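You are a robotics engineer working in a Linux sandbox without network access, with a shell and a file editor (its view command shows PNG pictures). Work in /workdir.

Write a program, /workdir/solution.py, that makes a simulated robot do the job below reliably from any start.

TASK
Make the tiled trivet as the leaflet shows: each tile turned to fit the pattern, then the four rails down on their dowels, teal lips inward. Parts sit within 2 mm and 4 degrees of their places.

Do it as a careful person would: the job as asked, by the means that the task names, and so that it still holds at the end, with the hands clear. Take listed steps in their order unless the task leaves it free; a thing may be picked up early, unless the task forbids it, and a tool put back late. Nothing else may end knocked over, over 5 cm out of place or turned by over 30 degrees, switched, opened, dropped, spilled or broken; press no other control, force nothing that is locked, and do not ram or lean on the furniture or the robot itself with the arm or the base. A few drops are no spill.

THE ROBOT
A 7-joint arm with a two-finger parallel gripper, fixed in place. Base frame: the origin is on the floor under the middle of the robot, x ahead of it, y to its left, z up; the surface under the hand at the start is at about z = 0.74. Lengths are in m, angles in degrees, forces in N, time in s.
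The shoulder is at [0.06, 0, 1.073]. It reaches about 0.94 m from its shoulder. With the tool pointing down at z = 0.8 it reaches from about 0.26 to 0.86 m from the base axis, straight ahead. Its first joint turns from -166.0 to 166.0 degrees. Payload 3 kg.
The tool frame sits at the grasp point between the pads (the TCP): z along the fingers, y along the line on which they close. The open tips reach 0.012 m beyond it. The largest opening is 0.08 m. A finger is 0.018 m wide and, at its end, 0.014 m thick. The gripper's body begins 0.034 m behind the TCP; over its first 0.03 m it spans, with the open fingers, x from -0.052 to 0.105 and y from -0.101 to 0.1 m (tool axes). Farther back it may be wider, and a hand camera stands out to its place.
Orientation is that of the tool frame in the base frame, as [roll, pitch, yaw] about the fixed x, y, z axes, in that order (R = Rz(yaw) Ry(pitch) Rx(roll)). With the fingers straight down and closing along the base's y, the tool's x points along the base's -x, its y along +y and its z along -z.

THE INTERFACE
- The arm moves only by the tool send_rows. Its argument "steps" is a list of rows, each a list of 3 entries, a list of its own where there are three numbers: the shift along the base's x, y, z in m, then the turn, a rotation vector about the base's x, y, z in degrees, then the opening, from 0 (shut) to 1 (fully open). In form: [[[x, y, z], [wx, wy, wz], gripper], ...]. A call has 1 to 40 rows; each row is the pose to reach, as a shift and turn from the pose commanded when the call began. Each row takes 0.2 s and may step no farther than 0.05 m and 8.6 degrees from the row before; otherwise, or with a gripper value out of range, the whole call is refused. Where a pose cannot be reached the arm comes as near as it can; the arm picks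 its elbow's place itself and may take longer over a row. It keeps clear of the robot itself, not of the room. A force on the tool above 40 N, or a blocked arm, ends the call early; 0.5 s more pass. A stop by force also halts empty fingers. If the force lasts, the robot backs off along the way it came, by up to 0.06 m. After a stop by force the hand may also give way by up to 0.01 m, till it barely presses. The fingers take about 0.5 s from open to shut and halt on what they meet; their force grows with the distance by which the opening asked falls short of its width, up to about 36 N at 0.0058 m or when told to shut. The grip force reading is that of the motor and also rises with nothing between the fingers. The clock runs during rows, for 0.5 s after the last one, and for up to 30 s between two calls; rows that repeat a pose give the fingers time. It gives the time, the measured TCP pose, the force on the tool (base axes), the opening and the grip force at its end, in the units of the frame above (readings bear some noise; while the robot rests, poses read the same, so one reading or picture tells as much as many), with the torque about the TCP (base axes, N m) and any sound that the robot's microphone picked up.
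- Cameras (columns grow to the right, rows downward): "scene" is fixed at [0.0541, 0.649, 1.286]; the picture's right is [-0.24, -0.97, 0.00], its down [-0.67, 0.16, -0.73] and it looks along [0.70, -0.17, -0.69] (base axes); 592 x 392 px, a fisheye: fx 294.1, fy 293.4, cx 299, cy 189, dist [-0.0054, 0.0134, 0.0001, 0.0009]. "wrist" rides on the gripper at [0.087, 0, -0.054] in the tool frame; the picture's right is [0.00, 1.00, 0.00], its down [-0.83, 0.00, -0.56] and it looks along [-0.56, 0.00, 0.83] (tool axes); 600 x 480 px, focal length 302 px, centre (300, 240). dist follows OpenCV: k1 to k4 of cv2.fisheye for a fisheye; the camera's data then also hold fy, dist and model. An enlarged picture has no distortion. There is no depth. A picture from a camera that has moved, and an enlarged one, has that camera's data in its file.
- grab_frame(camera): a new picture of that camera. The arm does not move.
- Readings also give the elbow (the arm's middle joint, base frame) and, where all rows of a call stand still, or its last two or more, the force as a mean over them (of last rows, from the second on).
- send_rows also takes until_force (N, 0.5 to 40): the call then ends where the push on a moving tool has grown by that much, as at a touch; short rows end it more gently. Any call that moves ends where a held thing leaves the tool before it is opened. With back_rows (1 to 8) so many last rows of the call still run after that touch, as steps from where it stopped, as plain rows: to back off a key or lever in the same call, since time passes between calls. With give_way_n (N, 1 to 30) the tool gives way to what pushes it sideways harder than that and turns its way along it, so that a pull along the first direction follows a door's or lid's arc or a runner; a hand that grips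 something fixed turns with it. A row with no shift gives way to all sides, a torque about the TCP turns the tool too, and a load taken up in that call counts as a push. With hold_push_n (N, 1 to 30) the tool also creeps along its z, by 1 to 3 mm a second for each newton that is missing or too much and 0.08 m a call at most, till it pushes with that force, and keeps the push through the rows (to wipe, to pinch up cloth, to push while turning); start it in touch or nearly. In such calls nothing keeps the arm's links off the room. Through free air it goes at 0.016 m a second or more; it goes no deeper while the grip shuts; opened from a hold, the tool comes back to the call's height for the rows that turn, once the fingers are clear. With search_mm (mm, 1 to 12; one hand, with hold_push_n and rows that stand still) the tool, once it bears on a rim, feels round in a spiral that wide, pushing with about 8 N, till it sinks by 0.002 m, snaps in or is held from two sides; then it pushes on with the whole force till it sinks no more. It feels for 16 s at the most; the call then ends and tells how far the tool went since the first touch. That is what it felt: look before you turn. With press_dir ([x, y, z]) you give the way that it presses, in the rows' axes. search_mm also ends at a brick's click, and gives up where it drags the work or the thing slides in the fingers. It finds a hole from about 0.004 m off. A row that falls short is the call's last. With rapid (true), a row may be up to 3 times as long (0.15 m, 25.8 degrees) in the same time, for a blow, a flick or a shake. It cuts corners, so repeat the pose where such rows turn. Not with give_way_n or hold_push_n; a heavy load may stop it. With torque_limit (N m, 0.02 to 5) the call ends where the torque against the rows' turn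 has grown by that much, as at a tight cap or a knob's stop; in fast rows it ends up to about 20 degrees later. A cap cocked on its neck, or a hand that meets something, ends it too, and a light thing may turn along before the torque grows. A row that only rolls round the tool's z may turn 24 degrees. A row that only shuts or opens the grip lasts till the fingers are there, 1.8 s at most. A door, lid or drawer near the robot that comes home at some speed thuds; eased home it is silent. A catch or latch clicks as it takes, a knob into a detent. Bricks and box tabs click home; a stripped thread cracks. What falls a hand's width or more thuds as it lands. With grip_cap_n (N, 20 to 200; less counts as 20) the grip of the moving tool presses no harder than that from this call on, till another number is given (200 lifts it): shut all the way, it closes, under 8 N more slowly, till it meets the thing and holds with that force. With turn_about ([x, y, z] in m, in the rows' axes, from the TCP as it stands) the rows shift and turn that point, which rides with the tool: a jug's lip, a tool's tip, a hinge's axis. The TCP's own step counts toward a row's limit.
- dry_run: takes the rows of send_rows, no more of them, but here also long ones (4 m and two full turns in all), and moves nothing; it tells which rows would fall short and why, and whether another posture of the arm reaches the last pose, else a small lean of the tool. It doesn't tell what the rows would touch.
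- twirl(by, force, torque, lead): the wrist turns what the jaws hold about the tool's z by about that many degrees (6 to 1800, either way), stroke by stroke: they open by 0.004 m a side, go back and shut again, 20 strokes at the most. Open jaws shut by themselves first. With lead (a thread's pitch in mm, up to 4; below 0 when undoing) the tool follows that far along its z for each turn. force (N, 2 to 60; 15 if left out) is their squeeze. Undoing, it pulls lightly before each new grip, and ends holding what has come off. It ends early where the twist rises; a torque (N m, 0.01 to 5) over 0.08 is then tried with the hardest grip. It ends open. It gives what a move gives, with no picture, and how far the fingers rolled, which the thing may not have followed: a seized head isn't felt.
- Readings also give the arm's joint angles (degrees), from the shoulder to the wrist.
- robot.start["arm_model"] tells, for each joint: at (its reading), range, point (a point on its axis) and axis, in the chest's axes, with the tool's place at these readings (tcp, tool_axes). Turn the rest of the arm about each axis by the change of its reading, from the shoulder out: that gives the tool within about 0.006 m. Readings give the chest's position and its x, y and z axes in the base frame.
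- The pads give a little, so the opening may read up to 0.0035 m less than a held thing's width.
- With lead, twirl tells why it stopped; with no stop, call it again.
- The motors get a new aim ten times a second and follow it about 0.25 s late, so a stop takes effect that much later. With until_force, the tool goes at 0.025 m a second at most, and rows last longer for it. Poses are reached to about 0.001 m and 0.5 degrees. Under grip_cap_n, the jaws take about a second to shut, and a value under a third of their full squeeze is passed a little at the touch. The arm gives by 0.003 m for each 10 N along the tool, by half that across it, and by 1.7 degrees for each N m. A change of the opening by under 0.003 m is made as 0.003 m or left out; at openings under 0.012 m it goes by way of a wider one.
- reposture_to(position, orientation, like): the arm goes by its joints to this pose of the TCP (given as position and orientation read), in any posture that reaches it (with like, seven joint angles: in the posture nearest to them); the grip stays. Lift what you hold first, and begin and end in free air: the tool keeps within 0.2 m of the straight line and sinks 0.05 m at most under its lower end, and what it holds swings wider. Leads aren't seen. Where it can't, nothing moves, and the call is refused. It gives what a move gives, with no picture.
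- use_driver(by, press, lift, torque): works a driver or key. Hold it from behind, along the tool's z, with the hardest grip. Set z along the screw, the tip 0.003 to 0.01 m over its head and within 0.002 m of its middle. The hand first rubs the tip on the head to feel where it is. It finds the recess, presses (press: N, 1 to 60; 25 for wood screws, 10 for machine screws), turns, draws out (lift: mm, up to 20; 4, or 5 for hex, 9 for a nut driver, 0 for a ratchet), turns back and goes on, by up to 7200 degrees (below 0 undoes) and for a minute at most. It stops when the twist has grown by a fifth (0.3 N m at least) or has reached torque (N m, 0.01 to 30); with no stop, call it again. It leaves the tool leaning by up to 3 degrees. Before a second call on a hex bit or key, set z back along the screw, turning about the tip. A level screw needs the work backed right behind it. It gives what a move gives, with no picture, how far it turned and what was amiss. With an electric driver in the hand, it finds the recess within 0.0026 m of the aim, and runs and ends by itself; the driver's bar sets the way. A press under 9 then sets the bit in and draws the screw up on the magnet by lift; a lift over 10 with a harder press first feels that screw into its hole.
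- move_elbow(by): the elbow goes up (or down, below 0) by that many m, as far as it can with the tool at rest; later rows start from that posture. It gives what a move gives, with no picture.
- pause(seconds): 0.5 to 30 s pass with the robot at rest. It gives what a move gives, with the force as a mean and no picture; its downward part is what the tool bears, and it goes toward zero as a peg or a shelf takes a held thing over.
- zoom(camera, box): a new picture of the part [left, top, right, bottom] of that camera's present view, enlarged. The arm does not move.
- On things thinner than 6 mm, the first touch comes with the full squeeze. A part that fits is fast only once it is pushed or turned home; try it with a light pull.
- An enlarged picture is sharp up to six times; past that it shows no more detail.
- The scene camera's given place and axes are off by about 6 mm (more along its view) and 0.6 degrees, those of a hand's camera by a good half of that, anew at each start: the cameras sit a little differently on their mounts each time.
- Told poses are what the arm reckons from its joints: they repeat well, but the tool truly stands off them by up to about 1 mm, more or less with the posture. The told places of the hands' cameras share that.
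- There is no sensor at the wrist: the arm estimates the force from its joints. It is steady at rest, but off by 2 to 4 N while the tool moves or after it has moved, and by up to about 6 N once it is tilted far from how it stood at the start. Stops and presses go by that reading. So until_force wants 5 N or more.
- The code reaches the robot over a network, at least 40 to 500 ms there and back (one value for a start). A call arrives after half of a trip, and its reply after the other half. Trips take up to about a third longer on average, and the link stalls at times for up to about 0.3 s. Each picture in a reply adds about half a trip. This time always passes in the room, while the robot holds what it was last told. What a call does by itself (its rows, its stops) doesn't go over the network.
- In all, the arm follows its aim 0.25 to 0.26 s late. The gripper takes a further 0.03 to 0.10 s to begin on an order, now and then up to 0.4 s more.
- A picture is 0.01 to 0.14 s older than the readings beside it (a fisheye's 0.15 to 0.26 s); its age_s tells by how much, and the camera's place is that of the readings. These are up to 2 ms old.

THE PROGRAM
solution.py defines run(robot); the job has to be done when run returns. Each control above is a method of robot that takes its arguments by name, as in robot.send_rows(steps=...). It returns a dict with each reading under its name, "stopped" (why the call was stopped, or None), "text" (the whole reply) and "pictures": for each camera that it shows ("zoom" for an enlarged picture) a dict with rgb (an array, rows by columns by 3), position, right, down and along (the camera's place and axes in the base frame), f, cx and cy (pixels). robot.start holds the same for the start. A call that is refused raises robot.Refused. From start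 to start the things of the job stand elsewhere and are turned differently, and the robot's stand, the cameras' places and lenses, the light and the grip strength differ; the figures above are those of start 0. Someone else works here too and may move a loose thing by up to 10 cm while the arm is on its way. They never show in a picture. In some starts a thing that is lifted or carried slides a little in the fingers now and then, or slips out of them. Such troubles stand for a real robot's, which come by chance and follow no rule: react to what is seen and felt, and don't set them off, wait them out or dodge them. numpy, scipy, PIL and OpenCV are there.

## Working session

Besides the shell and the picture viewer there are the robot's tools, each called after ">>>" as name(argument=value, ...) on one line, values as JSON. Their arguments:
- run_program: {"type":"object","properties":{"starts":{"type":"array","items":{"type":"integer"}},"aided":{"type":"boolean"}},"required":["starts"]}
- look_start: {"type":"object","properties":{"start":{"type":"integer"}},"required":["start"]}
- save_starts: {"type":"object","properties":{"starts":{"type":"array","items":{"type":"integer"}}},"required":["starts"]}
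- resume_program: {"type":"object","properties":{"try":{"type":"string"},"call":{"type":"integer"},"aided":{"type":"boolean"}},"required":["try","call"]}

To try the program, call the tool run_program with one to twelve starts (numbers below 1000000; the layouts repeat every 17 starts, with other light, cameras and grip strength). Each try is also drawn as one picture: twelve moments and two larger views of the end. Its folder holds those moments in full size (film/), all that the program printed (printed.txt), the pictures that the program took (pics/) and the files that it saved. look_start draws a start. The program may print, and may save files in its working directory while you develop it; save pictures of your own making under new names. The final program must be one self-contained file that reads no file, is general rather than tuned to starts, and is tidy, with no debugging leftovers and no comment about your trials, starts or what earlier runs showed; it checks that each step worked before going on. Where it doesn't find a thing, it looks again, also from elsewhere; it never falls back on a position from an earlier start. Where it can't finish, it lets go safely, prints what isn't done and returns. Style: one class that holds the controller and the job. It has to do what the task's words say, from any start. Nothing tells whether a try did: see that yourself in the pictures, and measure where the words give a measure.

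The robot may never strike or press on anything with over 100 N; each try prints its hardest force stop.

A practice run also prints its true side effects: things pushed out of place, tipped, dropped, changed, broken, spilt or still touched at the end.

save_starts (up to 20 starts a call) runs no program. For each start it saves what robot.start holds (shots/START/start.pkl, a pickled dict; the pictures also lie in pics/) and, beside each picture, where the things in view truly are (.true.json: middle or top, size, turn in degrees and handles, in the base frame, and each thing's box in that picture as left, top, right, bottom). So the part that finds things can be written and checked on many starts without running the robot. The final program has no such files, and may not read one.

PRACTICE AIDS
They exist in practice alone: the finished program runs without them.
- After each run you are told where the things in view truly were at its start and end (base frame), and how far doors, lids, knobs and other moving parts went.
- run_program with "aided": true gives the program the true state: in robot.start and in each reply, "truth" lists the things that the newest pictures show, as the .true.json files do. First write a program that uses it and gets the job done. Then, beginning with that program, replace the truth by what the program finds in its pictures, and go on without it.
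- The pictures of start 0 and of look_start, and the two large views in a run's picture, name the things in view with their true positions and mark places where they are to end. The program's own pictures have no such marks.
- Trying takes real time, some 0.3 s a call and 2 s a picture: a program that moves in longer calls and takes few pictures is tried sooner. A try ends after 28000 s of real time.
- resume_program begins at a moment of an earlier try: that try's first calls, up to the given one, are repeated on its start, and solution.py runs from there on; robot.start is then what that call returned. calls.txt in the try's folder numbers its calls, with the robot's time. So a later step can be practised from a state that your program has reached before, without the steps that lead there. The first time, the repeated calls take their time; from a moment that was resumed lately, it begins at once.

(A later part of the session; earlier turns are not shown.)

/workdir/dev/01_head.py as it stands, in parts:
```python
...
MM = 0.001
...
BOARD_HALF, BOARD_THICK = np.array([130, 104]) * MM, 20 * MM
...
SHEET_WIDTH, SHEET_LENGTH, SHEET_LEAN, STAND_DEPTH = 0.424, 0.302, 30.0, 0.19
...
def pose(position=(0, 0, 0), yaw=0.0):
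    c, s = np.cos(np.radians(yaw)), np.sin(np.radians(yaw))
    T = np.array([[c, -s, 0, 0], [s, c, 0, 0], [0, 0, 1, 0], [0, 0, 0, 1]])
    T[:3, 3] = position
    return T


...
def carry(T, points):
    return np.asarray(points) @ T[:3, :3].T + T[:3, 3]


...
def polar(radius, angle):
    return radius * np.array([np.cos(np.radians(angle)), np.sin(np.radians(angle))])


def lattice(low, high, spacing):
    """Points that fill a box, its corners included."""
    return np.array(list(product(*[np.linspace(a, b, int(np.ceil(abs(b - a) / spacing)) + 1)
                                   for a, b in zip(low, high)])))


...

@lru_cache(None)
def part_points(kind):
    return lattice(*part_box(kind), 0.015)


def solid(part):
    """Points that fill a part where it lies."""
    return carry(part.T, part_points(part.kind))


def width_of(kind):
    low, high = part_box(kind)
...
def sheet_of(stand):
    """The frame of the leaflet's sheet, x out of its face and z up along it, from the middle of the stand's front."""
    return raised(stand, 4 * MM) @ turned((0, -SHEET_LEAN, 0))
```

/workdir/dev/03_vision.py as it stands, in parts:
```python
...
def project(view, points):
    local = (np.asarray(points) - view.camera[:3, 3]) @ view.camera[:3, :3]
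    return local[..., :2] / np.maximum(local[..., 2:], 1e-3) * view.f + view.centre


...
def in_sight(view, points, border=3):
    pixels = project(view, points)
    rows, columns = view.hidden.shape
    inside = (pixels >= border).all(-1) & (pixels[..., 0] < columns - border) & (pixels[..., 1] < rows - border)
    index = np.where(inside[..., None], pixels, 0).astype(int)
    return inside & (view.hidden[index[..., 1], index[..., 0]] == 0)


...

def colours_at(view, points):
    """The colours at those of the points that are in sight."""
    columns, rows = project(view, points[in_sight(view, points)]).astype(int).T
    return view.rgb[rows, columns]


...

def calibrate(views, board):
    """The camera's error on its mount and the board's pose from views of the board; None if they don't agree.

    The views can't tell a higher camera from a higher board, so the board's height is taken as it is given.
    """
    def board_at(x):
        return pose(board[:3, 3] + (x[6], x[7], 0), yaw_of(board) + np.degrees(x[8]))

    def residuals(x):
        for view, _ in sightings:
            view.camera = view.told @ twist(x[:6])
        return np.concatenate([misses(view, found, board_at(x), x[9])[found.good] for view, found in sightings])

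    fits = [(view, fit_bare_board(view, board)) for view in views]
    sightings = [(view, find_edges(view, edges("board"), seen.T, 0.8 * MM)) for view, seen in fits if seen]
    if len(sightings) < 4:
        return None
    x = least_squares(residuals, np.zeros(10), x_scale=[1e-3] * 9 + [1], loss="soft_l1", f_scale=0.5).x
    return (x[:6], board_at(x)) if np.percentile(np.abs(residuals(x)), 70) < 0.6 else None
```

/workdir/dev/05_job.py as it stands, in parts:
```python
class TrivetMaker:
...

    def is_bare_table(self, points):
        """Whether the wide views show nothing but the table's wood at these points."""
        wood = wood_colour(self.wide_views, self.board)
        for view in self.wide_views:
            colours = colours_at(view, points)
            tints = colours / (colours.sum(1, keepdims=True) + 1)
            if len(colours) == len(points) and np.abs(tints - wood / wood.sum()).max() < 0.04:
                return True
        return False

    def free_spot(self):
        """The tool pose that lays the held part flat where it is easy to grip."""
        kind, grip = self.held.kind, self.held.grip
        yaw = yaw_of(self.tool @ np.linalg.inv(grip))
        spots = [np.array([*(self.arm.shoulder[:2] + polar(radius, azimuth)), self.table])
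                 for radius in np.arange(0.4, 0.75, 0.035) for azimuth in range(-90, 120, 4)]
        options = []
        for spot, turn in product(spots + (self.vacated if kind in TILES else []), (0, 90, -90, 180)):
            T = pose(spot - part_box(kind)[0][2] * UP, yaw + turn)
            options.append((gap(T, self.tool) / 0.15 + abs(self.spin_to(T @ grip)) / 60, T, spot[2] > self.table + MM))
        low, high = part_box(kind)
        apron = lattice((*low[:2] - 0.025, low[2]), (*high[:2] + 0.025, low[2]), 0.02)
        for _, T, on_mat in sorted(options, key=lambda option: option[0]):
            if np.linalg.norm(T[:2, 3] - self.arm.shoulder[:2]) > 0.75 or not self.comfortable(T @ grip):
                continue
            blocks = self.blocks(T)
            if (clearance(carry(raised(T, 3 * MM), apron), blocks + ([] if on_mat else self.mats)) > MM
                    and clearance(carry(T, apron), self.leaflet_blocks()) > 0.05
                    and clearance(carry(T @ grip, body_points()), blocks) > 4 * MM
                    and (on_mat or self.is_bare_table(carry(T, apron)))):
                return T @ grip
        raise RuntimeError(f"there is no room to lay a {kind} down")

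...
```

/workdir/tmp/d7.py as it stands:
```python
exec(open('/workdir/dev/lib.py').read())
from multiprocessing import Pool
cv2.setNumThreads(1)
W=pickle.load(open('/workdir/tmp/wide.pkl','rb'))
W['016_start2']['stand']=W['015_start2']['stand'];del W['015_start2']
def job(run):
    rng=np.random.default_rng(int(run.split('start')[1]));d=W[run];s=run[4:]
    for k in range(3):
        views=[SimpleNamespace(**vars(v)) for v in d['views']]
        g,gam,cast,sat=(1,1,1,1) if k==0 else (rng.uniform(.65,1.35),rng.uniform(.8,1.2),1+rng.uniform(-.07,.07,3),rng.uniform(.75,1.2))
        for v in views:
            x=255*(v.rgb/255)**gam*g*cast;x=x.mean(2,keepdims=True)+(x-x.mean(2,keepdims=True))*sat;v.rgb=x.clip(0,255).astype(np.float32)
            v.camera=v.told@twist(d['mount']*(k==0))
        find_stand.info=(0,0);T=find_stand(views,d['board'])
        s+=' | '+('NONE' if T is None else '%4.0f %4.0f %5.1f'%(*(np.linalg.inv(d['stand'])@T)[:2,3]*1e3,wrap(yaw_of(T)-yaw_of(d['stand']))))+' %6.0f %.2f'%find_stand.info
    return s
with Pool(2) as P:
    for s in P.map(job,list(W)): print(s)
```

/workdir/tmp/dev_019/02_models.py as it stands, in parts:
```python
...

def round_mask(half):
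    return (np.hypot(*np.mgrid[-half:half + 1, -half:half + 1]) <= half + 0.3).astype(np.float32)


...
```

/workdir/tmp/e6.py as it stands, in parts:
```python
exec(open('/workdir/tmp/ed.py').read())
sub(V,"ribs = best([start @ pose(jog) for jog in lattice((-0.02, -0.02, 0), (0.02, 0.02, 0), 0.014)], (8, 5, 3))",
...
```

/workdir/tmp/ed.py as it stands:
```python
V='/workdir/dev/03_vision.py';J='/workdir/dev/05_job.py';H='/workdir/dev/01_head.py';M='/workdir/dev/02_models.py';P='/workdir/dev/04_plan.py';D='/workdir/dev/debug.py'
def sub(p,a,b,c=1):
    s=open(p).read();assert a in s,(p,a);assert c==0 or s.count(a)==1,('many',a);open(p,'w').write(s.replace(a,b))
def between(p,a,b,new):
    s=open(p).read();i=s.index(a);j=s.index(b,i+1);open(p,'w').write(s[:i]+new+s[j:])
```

View /workdir/tmp/o.png

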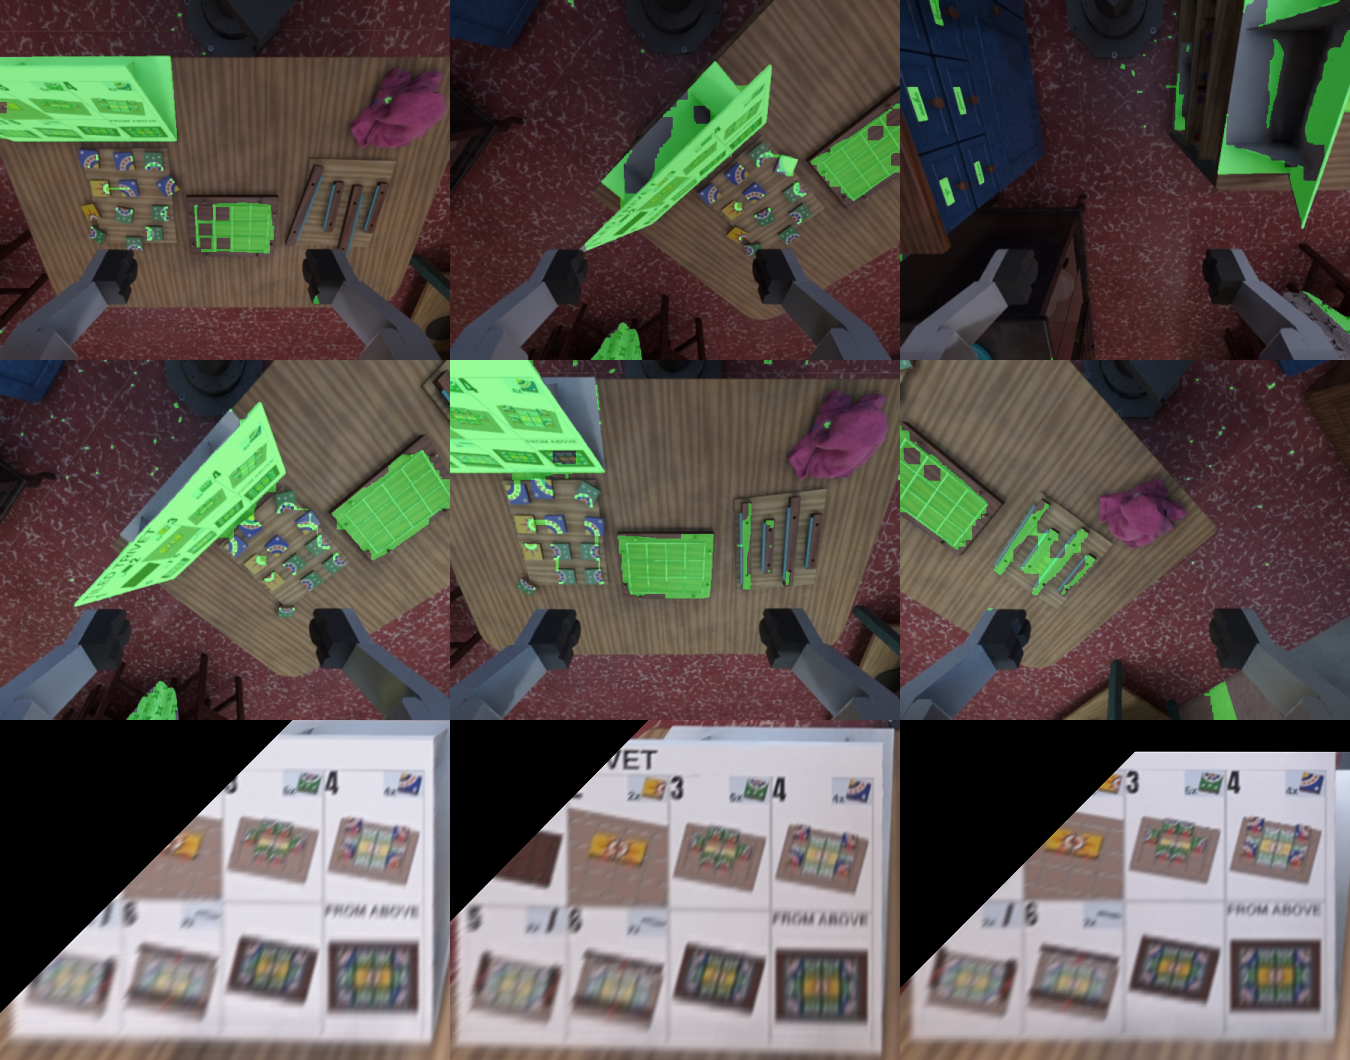

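```bash
cd /workdir; cat > tmp/e7.py <<'E'
exec(open('/workdir/tmp/ed.py').read())
between(V,'def colours_at(','def calibrate(','''def leaflet_likeness(views, places, yaw, spacing):
    """How well the leaflet's print correlates with the views, summed over them, for a stand at each of the places."""
    points, white = leaflet_print(spacing)
    turn, total = pose(yaw=yaw), np.zeros(len(places))
    for view in views:
        facing = (view.camera[:3, 3] - places) @ sheet_of(turn)[:3, 0] > 0.05
        if facing.any():
            pixels = project(view, carry(turn, points) + places[facing, None]).astype(np.float32)
            shade = cv2.remap(view.whiteness, pixels, None, cv2.INTER_LINEAR, borderValue=np.nan)
            seen = np.isfinite(shade)
            count = seen.sum(1, keepdims=True) + 1e-6
            shade, drawn = [(part - part.sum(1, keepdims=True) / count) * seen
                            for part in (np.nan_to_num(shade), white * seen)]
            total[facing] += (shade * drawn).sum(1) / np.sqrt(((shade ** 2).sum(1) + 50 * count[:, 0]) * len(white) / 4)
    return total


def find_stand(views, board):
    """The pose of the leaflet's stand, which faces the board, or None."""
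    def misfit(x):
        return -leaflet_likeness(views, np.array([[x[0], x[1], table]]), 200 * x[2], 6 * MM)[0]

    for view in views:
        view.whiteness = np.where(view.hidden, np.float32(np.nan), cv2.GaussianBlur(view.rgb.min(2), (0, 0), 1.5))
    table, starts = board[2, 3] - BOARD_THICK, []
    for yaw in range(0, 360, 6):
        places = carry(pose((*board[:2, 3], table), yaw), lattice((-0.6, -0.7, 0), (-0.1, 0.7, 0), 0.02))
        likeness = leaflet_likeness(views, places, yaw, 0.026)
        starts += [(likeness[k], np.append(places[k, :2], yaw / 200)) for k in np.argsort(likeness)[-3:]]
    fits = [minimize(misfit, x, method="Nelder-Mead",
                     options=dict(initial_simplex=x + 0.01 * np.eye(4, 3), xatol=0.3 * MM, fatol=0.002))
            for _, x in sorted(starts, key=lambda start: -start[0])[:12]]
    best = min(fits, key=lambda result: result.fun)
    find_stand.info = best.fun, min([f.fun for f in fits if np.abs(f.x - best.x).max() > .02] + [0])
    return pose((*best.x[:2], table), 200 * best.x[2]) if best.fun < -0.5 else None


''')
sub(M,'''def round_mask(''','''@lru_cache(None)
def leaflet_print(spacing):
    """Points on the leaflet and just off it, in its stand's frame, and which are white: between its eight pictures."""
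    half = SHEET_WIDTH / 2
    points = lattice((0, -half - 0.018, -0.018), (0, half + 0.018, SHEET_LENGTH - 0.01), spacing)
    across, up = np.abs(points[:, 1]), points[:, 2]
    inked = (np.abs(np.abs(across - 0.1025) - 0.051) < 0.044) & (np.abs(np.abs(up - 0.123) - 0.065) < 0.033)
    return carry(sheet_of(np.eye(4)), points), (across < half) & (up > 0) & ~inked


def round_mask(''')
between(J,'    def is_bare_table(','    def free_spot(','''    def is_bare_table(self, points):
        """Whether the wide views show nothing but the table's wood at these points."""
        def tints(view, places):
            columns, rows = project(view, places[in_sight(view, places)]).astype(int).T
            return view.rgb[rows, columns] / (view.rgb[rows, columns].sum(1, keepdims=True) + 1)

        ring = carry(self.board, [(*polar(0.19, angle), -BOARD_THICK) for angle in range(0, 360, 5)])
        wood = np.median(np.vstack([tints(view, ring) for view in self.wide_views]), axis=0)
        seen = [tints(view, points) for view in self.wide_views]
        return any(len(found) == len(points) and np.abs(found - wood).max() < 0.04 for found in seen)

''')
E
python tmp/e7.py; sed -i "s/' %6.0f %.2f'%find_stand.info/' %.2f %.2f'%find_stand.info/; s/range(3):/range(2):/" tmp/d7.py; time OMP_NUM_THREADS=1 python tmp/d7.py
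```

```text
start13 |    0    1   0.1 -1.56 -1.56 |    1   -0   0.1 -1.51 -1.50
start0 |    1   -3  -0.6 -1.31 -1.07 |    2    1  -0.5 -1.25 -1.07
start1 |    1    2   0.2 -1.30 -1.01 |   -2    1  -0.3 -1.26 -1.26
start2 |   -1    5   0.3 -1.31 -0.97 |   -0    2   0.3 -1.26 -0.93
start35 |    2    1  -0.1 -1.33 -1.33 |    4    0  -0.1 -1.32 -1.32
start36 |   -1    1   0.3 -1.31 -0.97 |    1   -0   0.3 -1.30 -0.97
start38 |    1   -3  -0.5 -1.36 -1.06 |   -0   -3  -0.4 -1.34 -1.06
start43 |   -0   -1  -0.5 -1.28 -0.97 |   -6   -6  -0.9 -1.25 -0.96
start30 |    1    1   0.2 -1.57 -1.57 |    4    3   0.6 -1.53 -1.09
start53 |    1   -0  -0.0 -1.29 -1.01 |    2    2   0.2 -1.24 -0.96
start55 |    2   -1  -0.2 -1.36 -1.03 |   -1   -4  -0.6 -1.37 -1.03
start56 |    1    1   0.1 -1.46 -1.06 |   -0    1  -0.2 -1.46 -1.46
start60 |    2   -1  -0.3 -1.30 -0.98 |    1    4  -0.2 -1.26 -0.94
start63 |    1    2  -0.2 -1.26 -0.93 |   -1    0  -0.5 -1.20 -1.20
start65 |    0   -0  -0.4 -1.26 -1.00 |    3   -0  -0.5 -1.18 -0.96
start51 |    0   -1  -0.1 -1.35 -1.01 |    2   -4   0.1 -1.25 -0.96
start54 |    1    1   0.3 -1.49 -1.14 |   -1    4   0.4 -1.42 -1.09
start57 |    0    0   0.0 -1.28 -1.00 |    1   -2   0.0 -1.28 -1.00
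start58 |   -2   -0   0.0 -1.28 -1.28 |   -2   -4   0.2 -1.25 -1.25
start59 |    1   -3  -0.4 -1.43 -1.12 |    1   -2  -0.3 -1.40 -1.09
start61 |    4    1   0.4 -1.25 -1.04 |    3    5   0.4 -1.23 -1.00
real	7m26.665s
user	11m3.958s
sys	2m18.586s
```

```bash
cd /workdir && ls && wc -l dev/*.py
```

```text
dev
pics
runs
shots
solution.py
start0
tmp
  195 dev/01_head.py
  151 dev/02_models.py
  338 dev/03_vision.py
  143 dev/04_plan.py
  851 dev/05_job.py
    4 dev/build.py
   86 dev/debug.py
   22 dev/inject.py
   32 dev/inject2.py
   36 dev/lib.py
   16 dev/mkresume.py
 1874 total
```

```bash
cd /workdir && cat dev/01_head.py dev/02_models.py
```

```text
"""Makes the tiled trivet: twelve tiles into their pockets, then four rails onto their dowels.

Everything is found with the hand camera, by fitting drawn models of the things to its pictures.
Poses are 4x4 matrices in the base frame; a part's frame sits in the middle of its top face.
"""
from functools import lru_cache
from itertools import islice, product
from types import SimpleNamespace

import cv2
import numpy as np
from scipy.ndimage import map_coordinates
from scipy.optimize import least_squares, minimize
from scipy.spatial.transform import Rotation

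MM = 0.001
UP = np.array([0.0, 0.0, 1.0])

# The kit.
PITCH = 52 * MM
TILE_HALF, TILE_THICK = 24 * MM, 10 * MM
BOARD_HALF, BOARD_THICK = np.array([130, 104]) * MM, 20 * MM
RIB_HEIGHT, MAT_THICK = 4 * MM, 9 * MM
DOWEL_HEIGHT, DOWEL_RADIUS = 12 * MM, 4 * MM
RAIL_THICK, RAIL_BACK, RAIL_LIP = 14.5 * MM, -12 * MM, 18.8 * MM
RAILS = {  # half lengths of body and lip, place of the holes, place on the board
    "short rail": SimpleNamespace(half=79.2 * MM, lip=71.9 * MM, hole=52 * MM, seat=117.75 * MM),
    "long rail": SimpleNamespace(half=129.6 * MM, lip=105.5 * MM, hole=78 * MM, seat=91.75 * MM),
}
TILES = ("yellow tile", "green tile", "blue tile")
SHEET_WIDTH, SHEET_LENGTH, SHEET_LEAN, STAND_DEPTH = 0.424, 0.302, 30.0, 0.19
WHITE, BLUE, GREEN = (225, 225, 225), (35, 60, 165), (45, 130, 75)
YELLOW, ORANGE, TEAL = (225, 185, 35), (195, 70, 30), (50, 150, 175)
WALNUT, OAK, BLACK = (105, 65, 60), (160, 125, 90), (25, 15, 12)
TABLE_HEIGHT = 0.74

# The robot.
UPPER_ARM, FOREARM, ELBOW_OFFSET, LINK_RADIUS = 0.316, 0.384, 0.0825, 0.056
WRIST_OFFSET, WRIST_HEIGHT = 0.088, 0.207
SHORTEST_STRETCH, LONGEST_STRETCH = 0.25, 0.715
TIP, FINGER_HALF, FINGER_THICK, FULL_OPENING = 12 * MM, 9 * MM, 14 * MM, 0.08
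CAMERA_PLACE, CAMERA_AXIS = np.array([0.087, 0.0, -0.054]), np.array([-0.56, 0.0, 0.83])
BLOOM = 0.4  # pixels

# The handling. Fingers don't fit between seated parts, so parts are held by their upper half.
GRIP_DEPTH, FINGER_ROOM = 4.7 * MM, 4 * MM
HOVER, CARRY_HEIGHT = 38 * MM, 22 * MM
LEAST_DROP, GREATEST_DROP = 2.5 * MM, 8 * MM
TOUCH_FORCE, PRESS_FORCE = 7, 15


# ---------------------------------------------------------------- geometry

def pose(position=(0, 0, 0), yaw=0.0):
    c, s = np.cos(np.radians(yaw)), np.sin(np.radians(yaw))
    T = np.array([[c, -s, 0, 0], [s, c, 0, 0], [0, 0, 1, 0], [0, 0, 0, 1]])
    T[:3, 3] = position
    return T


def twist(step):
    """A pose from a shift and a rotation vector in radians."""
    T = pose(step[:3])
    T[:3, :3] = cv2.Rodrigues(np.array(step[3:6], float))[0]
    return T


def turned(by):
    """A pose from a rotation vector in degrees."""
    return twist([0, 0, 0, *np.radians(by)])


def hand(position, yaw, tilt=0.0):
    """A tool pose, fingers down and the camera behind as seen along yaw; tilt swings the fingers toward the camera."""
    return pose(position, yaw) @ turned((0, 180 + tilt, 0))


def moved_to(T, position):
    return pose(position - T[:3, 3]) @ T


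def raised(T, by):
    return pose(by * UP) @ T


def carry(T, points):
    return np.asarray(points) @ T[:3, :3].T + T[:3, 3]


def unit(vector):
    return np.asarray(vector) / np.linalg.norm(vector)


def wrap(angle):
    return (angle + 180.0) % 360.0 - 180.0


def bearing(vector):
    return np.degrees(np.arctan2(vector[1], vector[0]))


def yaw_of(T):
    """The turn about the vertical, of a part that lies face up or of a tool that points down."""
    return bearing([T[1, 1] + np.sign(T[2, 2]) * T[0, 0], np.sign(T[2, 2]) * T[1, 0] - T[0, 1]])


def slope_of(T):
    return np.degrees(np.arccos(min(1.0, abs(T[2, 2]))))


def levelled(T):
    return pose(T[:3, 3], yaw_of(T))


def turn_between(A, B):
    return Rotation.from_matrix(B[:3, :3] @ A[:3, :3].T).as_rotvec(degrees=True)


def gap(A, B):
    return float(np.linalg.norm(A[:2, 3] - B[:2, 3]))


def near(A, B, distance, angle):
    return np.linalg.norm(A[:3, 3] - B[:3, 3]) < distance and np.linalg.norm(turn_between(A, B)) < angle


def without(things, unwanted):
    return [thing for thing in things if not any(thing is other for other in unwanted)]


def polar(radius, angle):
    return radius * np.array([np.cos(np.radians(angle)), np.sin(np.radians(angle))])


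def lattice(low, high, spacing):
    """Points that fill a box, its corners included."""
    return np.array(list(product(*[np.linspace(a, b, int(np.ceil(abs(b - a) / spacing)) + 1)
                                   for a, b in zip(low, high)])))


def glide(A, B, step=0.04, spin=None):
    """The poses after A on a straight way to B; spin is the turn about the vertical, else the shorter one."""
    spin = wrap(yaw_of(B) - yaw_of(A)) if spin is None else spin
    lean = A[:3, :3].T @ turn_between(A, pose(yaw=-spin) @ B)
    shift = B[:3, 3] - A[:3, 3]
    count = int(np.ceil(max(np.linalg.norm(shift) / step, (abs(spin) + np.linalg.norm(lean)) / 7.5, 1)))
    return [moved_to(pose(yaw=spin * share) @ A @ turned(lean * share), A[:3, 3] + shift * share)
            for share in np.arange(1, count + 1) / count]


# ---------------------------------------------------------------- the kit

def leaflet_steps():
    """Each part's kind and place on the board, in the leaflet's order."""
    def tile(kind, x, y, yaw):
        return kind, pose((x * PITCH, y * PITCH, TILE_THICK), yaw)

    def rail(kind, side):
        return kind, pose((*polar(RAILS[kind].seat, side), RAIL_THICK), side + 90)

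    return ([tile("yellow tile", -0.5, 0, 0), tile("yellow tile", 0.5, 0, 180)]
            + [tile("green tile", 1.5, 0, 0), tile("green tile", -1.5, 0, 180)]
            + [tile("green tile", x, y, 90 * y) for y in (1, -1) for x in (-0.5, 0.5)]
            + [tile("blue tile", 1.5 * x, y, bearing((x, y)) - 45) for y in (1, -1) for x in (-1, 1)]
            + [rail("short rail", 0), rail("short rail", 180), rail("long rail", 90), rail("long rail", 270)])


def part_box(kind):
    """The least and greatest corner of a part in its own frame."""
    if kind in TILES:
        return np.array([-TILE_HALF, -TILE_HALF, -TILE_THICK]), np.array([TILE_HALF, TILE_HALF, 0.0])
    half = RAILS[kind].half
    return np.array([-half, RAIL_BACK, -RAIL_THICK]), np.array([half, RAIL_LIP, 0.0])


@lru_cache(None)
def part_points(kind):
    return lattice(*part_box(kind), 0.015)


def solid(part):
    """Points that fill a part where it lies."""
    return carry(part.T, part_points(part.kind))


def width_of(kind):
    low, high = part_box(kind)
    return high[1] - low[1]


def sheet_of(stand):
    """The frame of the leaflet's sheet, x out of its face and z up along it, from the middle of the stand's front."""
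    return raised(stand, 4 * MM) @ turned((0, -SHEET_LEAN, 0))


# ---------------------------------------------------------------- what the things look like

def disc(centre, radius):
    count = max(12, int(2 * np.pi * radius / 0.5))
    return np.asarray(centre, float) + np.array([polar(radius, a) for a in np.arange(count) * 360.0 / count])


def oblong(x0, x1, y0, y1):
    return np.array([[x0, y0], [x1, y0], [x1, y1], [x0, y1]], float)


@lru_cache(None)
def drawing(kind):
    """The top face as (outline in mm, colour) pairs, back to front. A tile's motif lies at +x."""
    if kind == "yellow tile":
        hub = np.array([24.0, 0.0])
        rays = [(hub + np.array([polar(17.8, a - half), polar(length, a), polar(17.8, a + half)]), ORANGE)
                for a, half, length in ((108, 14.0, 23.8), (144, 14.5, 32.2), (180, 14.8, 43.2),
                                        (216, 14.5, 32.2), (252, 14.0, 23.8))]
        rings = [(disc(hub, r), colour) for r, colour in ((17.8, BLUE), (14.9, WHITE), (8.64, ORANGE))]
        return [(oblong(-30, 30, -30, 30), YELLOW)] + rays + rings
    if kind == "green tile":
        hub = np.array([24.0, 0.0])
        return ([(oblong(-30, 30, -30, 30), GREEN), (disc(hub, 23.04), WHITE), (disc(hub, 7.68), ORANGE)]
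                + [(disc(hub + polar(14.4, a), 5.04), BLUE) for a in (112.5, 157.5, 202.5, 247.5)]
                + [(disc(at, 3.0), WHITE) for at in ((-9.6, 0), (-12.5, 15.36), (-12.5, -15.36))])
    if kind == "blue tile":
        hub = np.array([24.0, 24.0])
        rings = [(disc(hub, r), colour) for r, colour in ((38.4, WHITE), (24.0, BLUE), (14.4, YELLOW))]
        return ([(oblong(-30, 30, -30, 30), BLUE), (disc((-15.36, -15.36), 3.84), WHITE)] + rings
                + [(disc(hub + polar(31.7, a), 4.32), ORANGE) for a in (194.0, 214.7, 235.3, 256.0)])
    if kind == "board":
        x, y = BOARD_HALF / MM
        return ([(oblong(-200, 200, -200, 200), OAK), (oblong(-x, x, -y, y), WALNUT)]
                + [(oblong(52 * i - 1.5, 52 * i + 1.5, -78, 78), WHITE) for i in range(-2, 3)]
                + [(oblong(-104, 104, 52 * j - 79.5, 52 * j - 76.5), WHITE) for j in range(4)])
    return [(oblong(-200, 200, -12, 12), WALNUT)] + [(disc((x * RAILS[kind].hole / MM, 0), 4.3), BLACK) for x in (-1, 1)]


@lru_cache(None)
def leaflet_print(spacing):
    """Points on the leaflet and just off it, in its stand's frame, and which are white: between its eight pictures."""
    half = SHEET_WIDTH / 2
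    points = lattice((0, -half - 0.018, -0.018), (0, half + 0.018, SHEET_LENGTH - 0.01), spacing)
    across, up = np.abs(points[:, 1]), points[:, 2]
    inked = (np.abs(np.abs(across - 0.1025) - 0.051) < 0.044) & (np.abs(np.abs(up - 0.123) - 0.065) < 0.033)
    return carry(sheet_of(np.eye(4)), points), (across < half) & (up > 0) & ~inked


def round_mask(half):
    return (np.hypot(*np.mgrid[-half:half + 1, -half:half + 1]) <= half + 0.3).astype(np.float32)


@lru_cache(None)
def template(kind, half, step, yaw):
    """A round patch of the drawing, turned by yaw, with no mean and unit norm; columns run along x, rows along y."""
    fine, size = 5, 2 * half + 1
    picture = np.zeros((size * fine, size * fine, 3), np.uint8)
    turn = pose(yaw=yaw)[:2, :2]
    for outline, colour in drawing(kind):
        pixels = outline @ turn.T * (MM / step * fine) + (size * fine - 1) / 2
        cv2.fillPoly(picture, [np.round(pixels * 16).astype(np.int32)], colour, shift=4)
    patch = cv2.resize(picture, (size, size), interpolation=cv2.INTER_AREA).astype(np.float32)
    patch, mask = cv2.GaussianBlur(patch, (0, 0), 0.8), round_mask(half)
    patch = (patch - patch[mask > 0].mean(0)) * mask[..., None]
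    return cv2.split(patch / np.linalg.norm(patch))


def along_outline(outline, spacing):
    """Evenly spread points of a closed outline that runs anticlockwise, with their outward normals."""
    sides = np.roll(outline, -1, axis=0) - outline
    lengths = np.linalg.norm(sides, axis=1)
    ends = np.cumsum(lengths)
    marks = np.arange(spacing / 2, ends[-1], spacing)
    side = np.searchsorted(ends, marks)
    heading = sides[side] / lengths[side, None]
    points = outline[side] + heading * (marks - ends[side] + lengths[side])[:, None]
    return points, heading[:, ::-1] * [1, -1]


def edge_set(points, normals, step, faces=None, height=0.0):
    """Edge samples from mm. The colour changes by step along the normal; a zero step stands for any change.

    A sample counts only for a camera on the side that its face points to.
    """
    count = len(points)
    return np.hstack([points * MM, np.full((count, 1), height), normals, np.zeros((count, 1)),
                      np.broadcast_to(step, (count, 3)),
                      np.broadcast_to(UP if faces is None else faces, (count, 3))])


def colour_at(kind, points):
    colours = np.zeros((len(points), 3))
    for outline, colour in drawing(kind):
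        contour = outline.astype(np.float32)
        colours[[cv2.pointPolygonTest(contour, (float(x), float(y)), False) > 0 for x, y in points]] = colour
    return colours


def printed_edges(kind, shapes, spacing):
    """The edges between flat colours on a part's top face."""
    sets = []
    for outline, _ in shapes:
        points, normals = along_outline(outline, spacing)
        step = colour_at(kind, points + 0.3 * normals) - colour_at(kind, points - 0.3 * normals)
        keep = np.linalg.norm(step, axis=1) > 1
        if kind in TILES:
            keep &= np.abs(points).max(axis=1) < 22
        sets.append(edge_set(points[keep], normals[keep], step[keep]))
    return np.vstack(sets)


def rim_edges(outline, spacing, step, height=0.0):
    """The top edges of a block, where they stand out against what lies behind."""
    points, normals = along_outline(outline, spacing)
    return edge_set(points, normals, step, np.hstack([-normals, np.zeros((len(points), 1))]), height)


@lru_cache(None)
def edges(kind):
    if kind in TILES:
        return printed_edges(kind, drawing(kind)[1:], 1.2)
    if kind in RAILS:
        half, lip = RAILS[kind].half / MM, RAILS[kind].lip / MM
        points, normals = along_outline(oblong(-lip, lip, 12.9, 18.3), 0.5)
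        keep = np.where(np.abs(normals[:, 0]) > 0.5, np.abs(points[:, 1] - 15.6) < 1.9,
                        (np.arange(len(points)) % 8 == 0) & (np.abs(points[:, 0]) < lip - 2))
        body = rim_edges(oblong(-half, half, -12, 12), 3.0, 0.0)
        return np.vstack([edge_set(points[keep], normals[keep], np.subtract(WALNUT, TEAL), height=0.35 * MM),
                          printed_edges(kind, drawing(kind)[-2:], 0.8), body[body[:, 4] < 0.5]])
    if kind == "grid":  # from afar a rib is a thin line, and both its sides count
        return np.vstack([edge_set(*along_outline(rib, 6.0), np.subtract(WALNUT, WHITE), height=RIB_HEIGHT * 0.7)
                          for rib, _ in drawing("board")[2:]])
    x, y = BOARD_HALF / MM + 0.15  # rounded edges show a little under the faces that they bound
    sets = [rim_edges(oblong(-x, x, -y, y), 6.0, np.subtract(OAK, WALNUT), -1.2 * MM)]
    for i in np.arange(-2.5, 3):
        for j in np.arange(-2, 3):
            cell = rim_edges(oblong(-25.4, 25.4, -25.4, 25.4) + [52 * i, 52 * j], 6.35,
                             np.subtract(WHITE, WALNUT), RIB_HEIGHT - 0.6 * MM)
            cell[:, 9:12] *= -1
            on_rib = (np.abs(cell[:, :2]) < [2 * PITCH + MM, 1.5 * PITCH + MM]).all(axis=1)
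            clear = np.abs(np.abs(cell[:, :2] - [PITCH * i, PITCH * j]).min(axis=1)) < 20 * MM
            sets.append(cell[on_rib & clear])
    return np.vstack(sets)


def moved_edges(model, T):
    turn = T[:3, :3].T
    return np.hstack([carry(T, model[:, 0:3]), model[:, 3:6] @ turn, model[:, 6:9], model[:, 9:12] @ turn])
```

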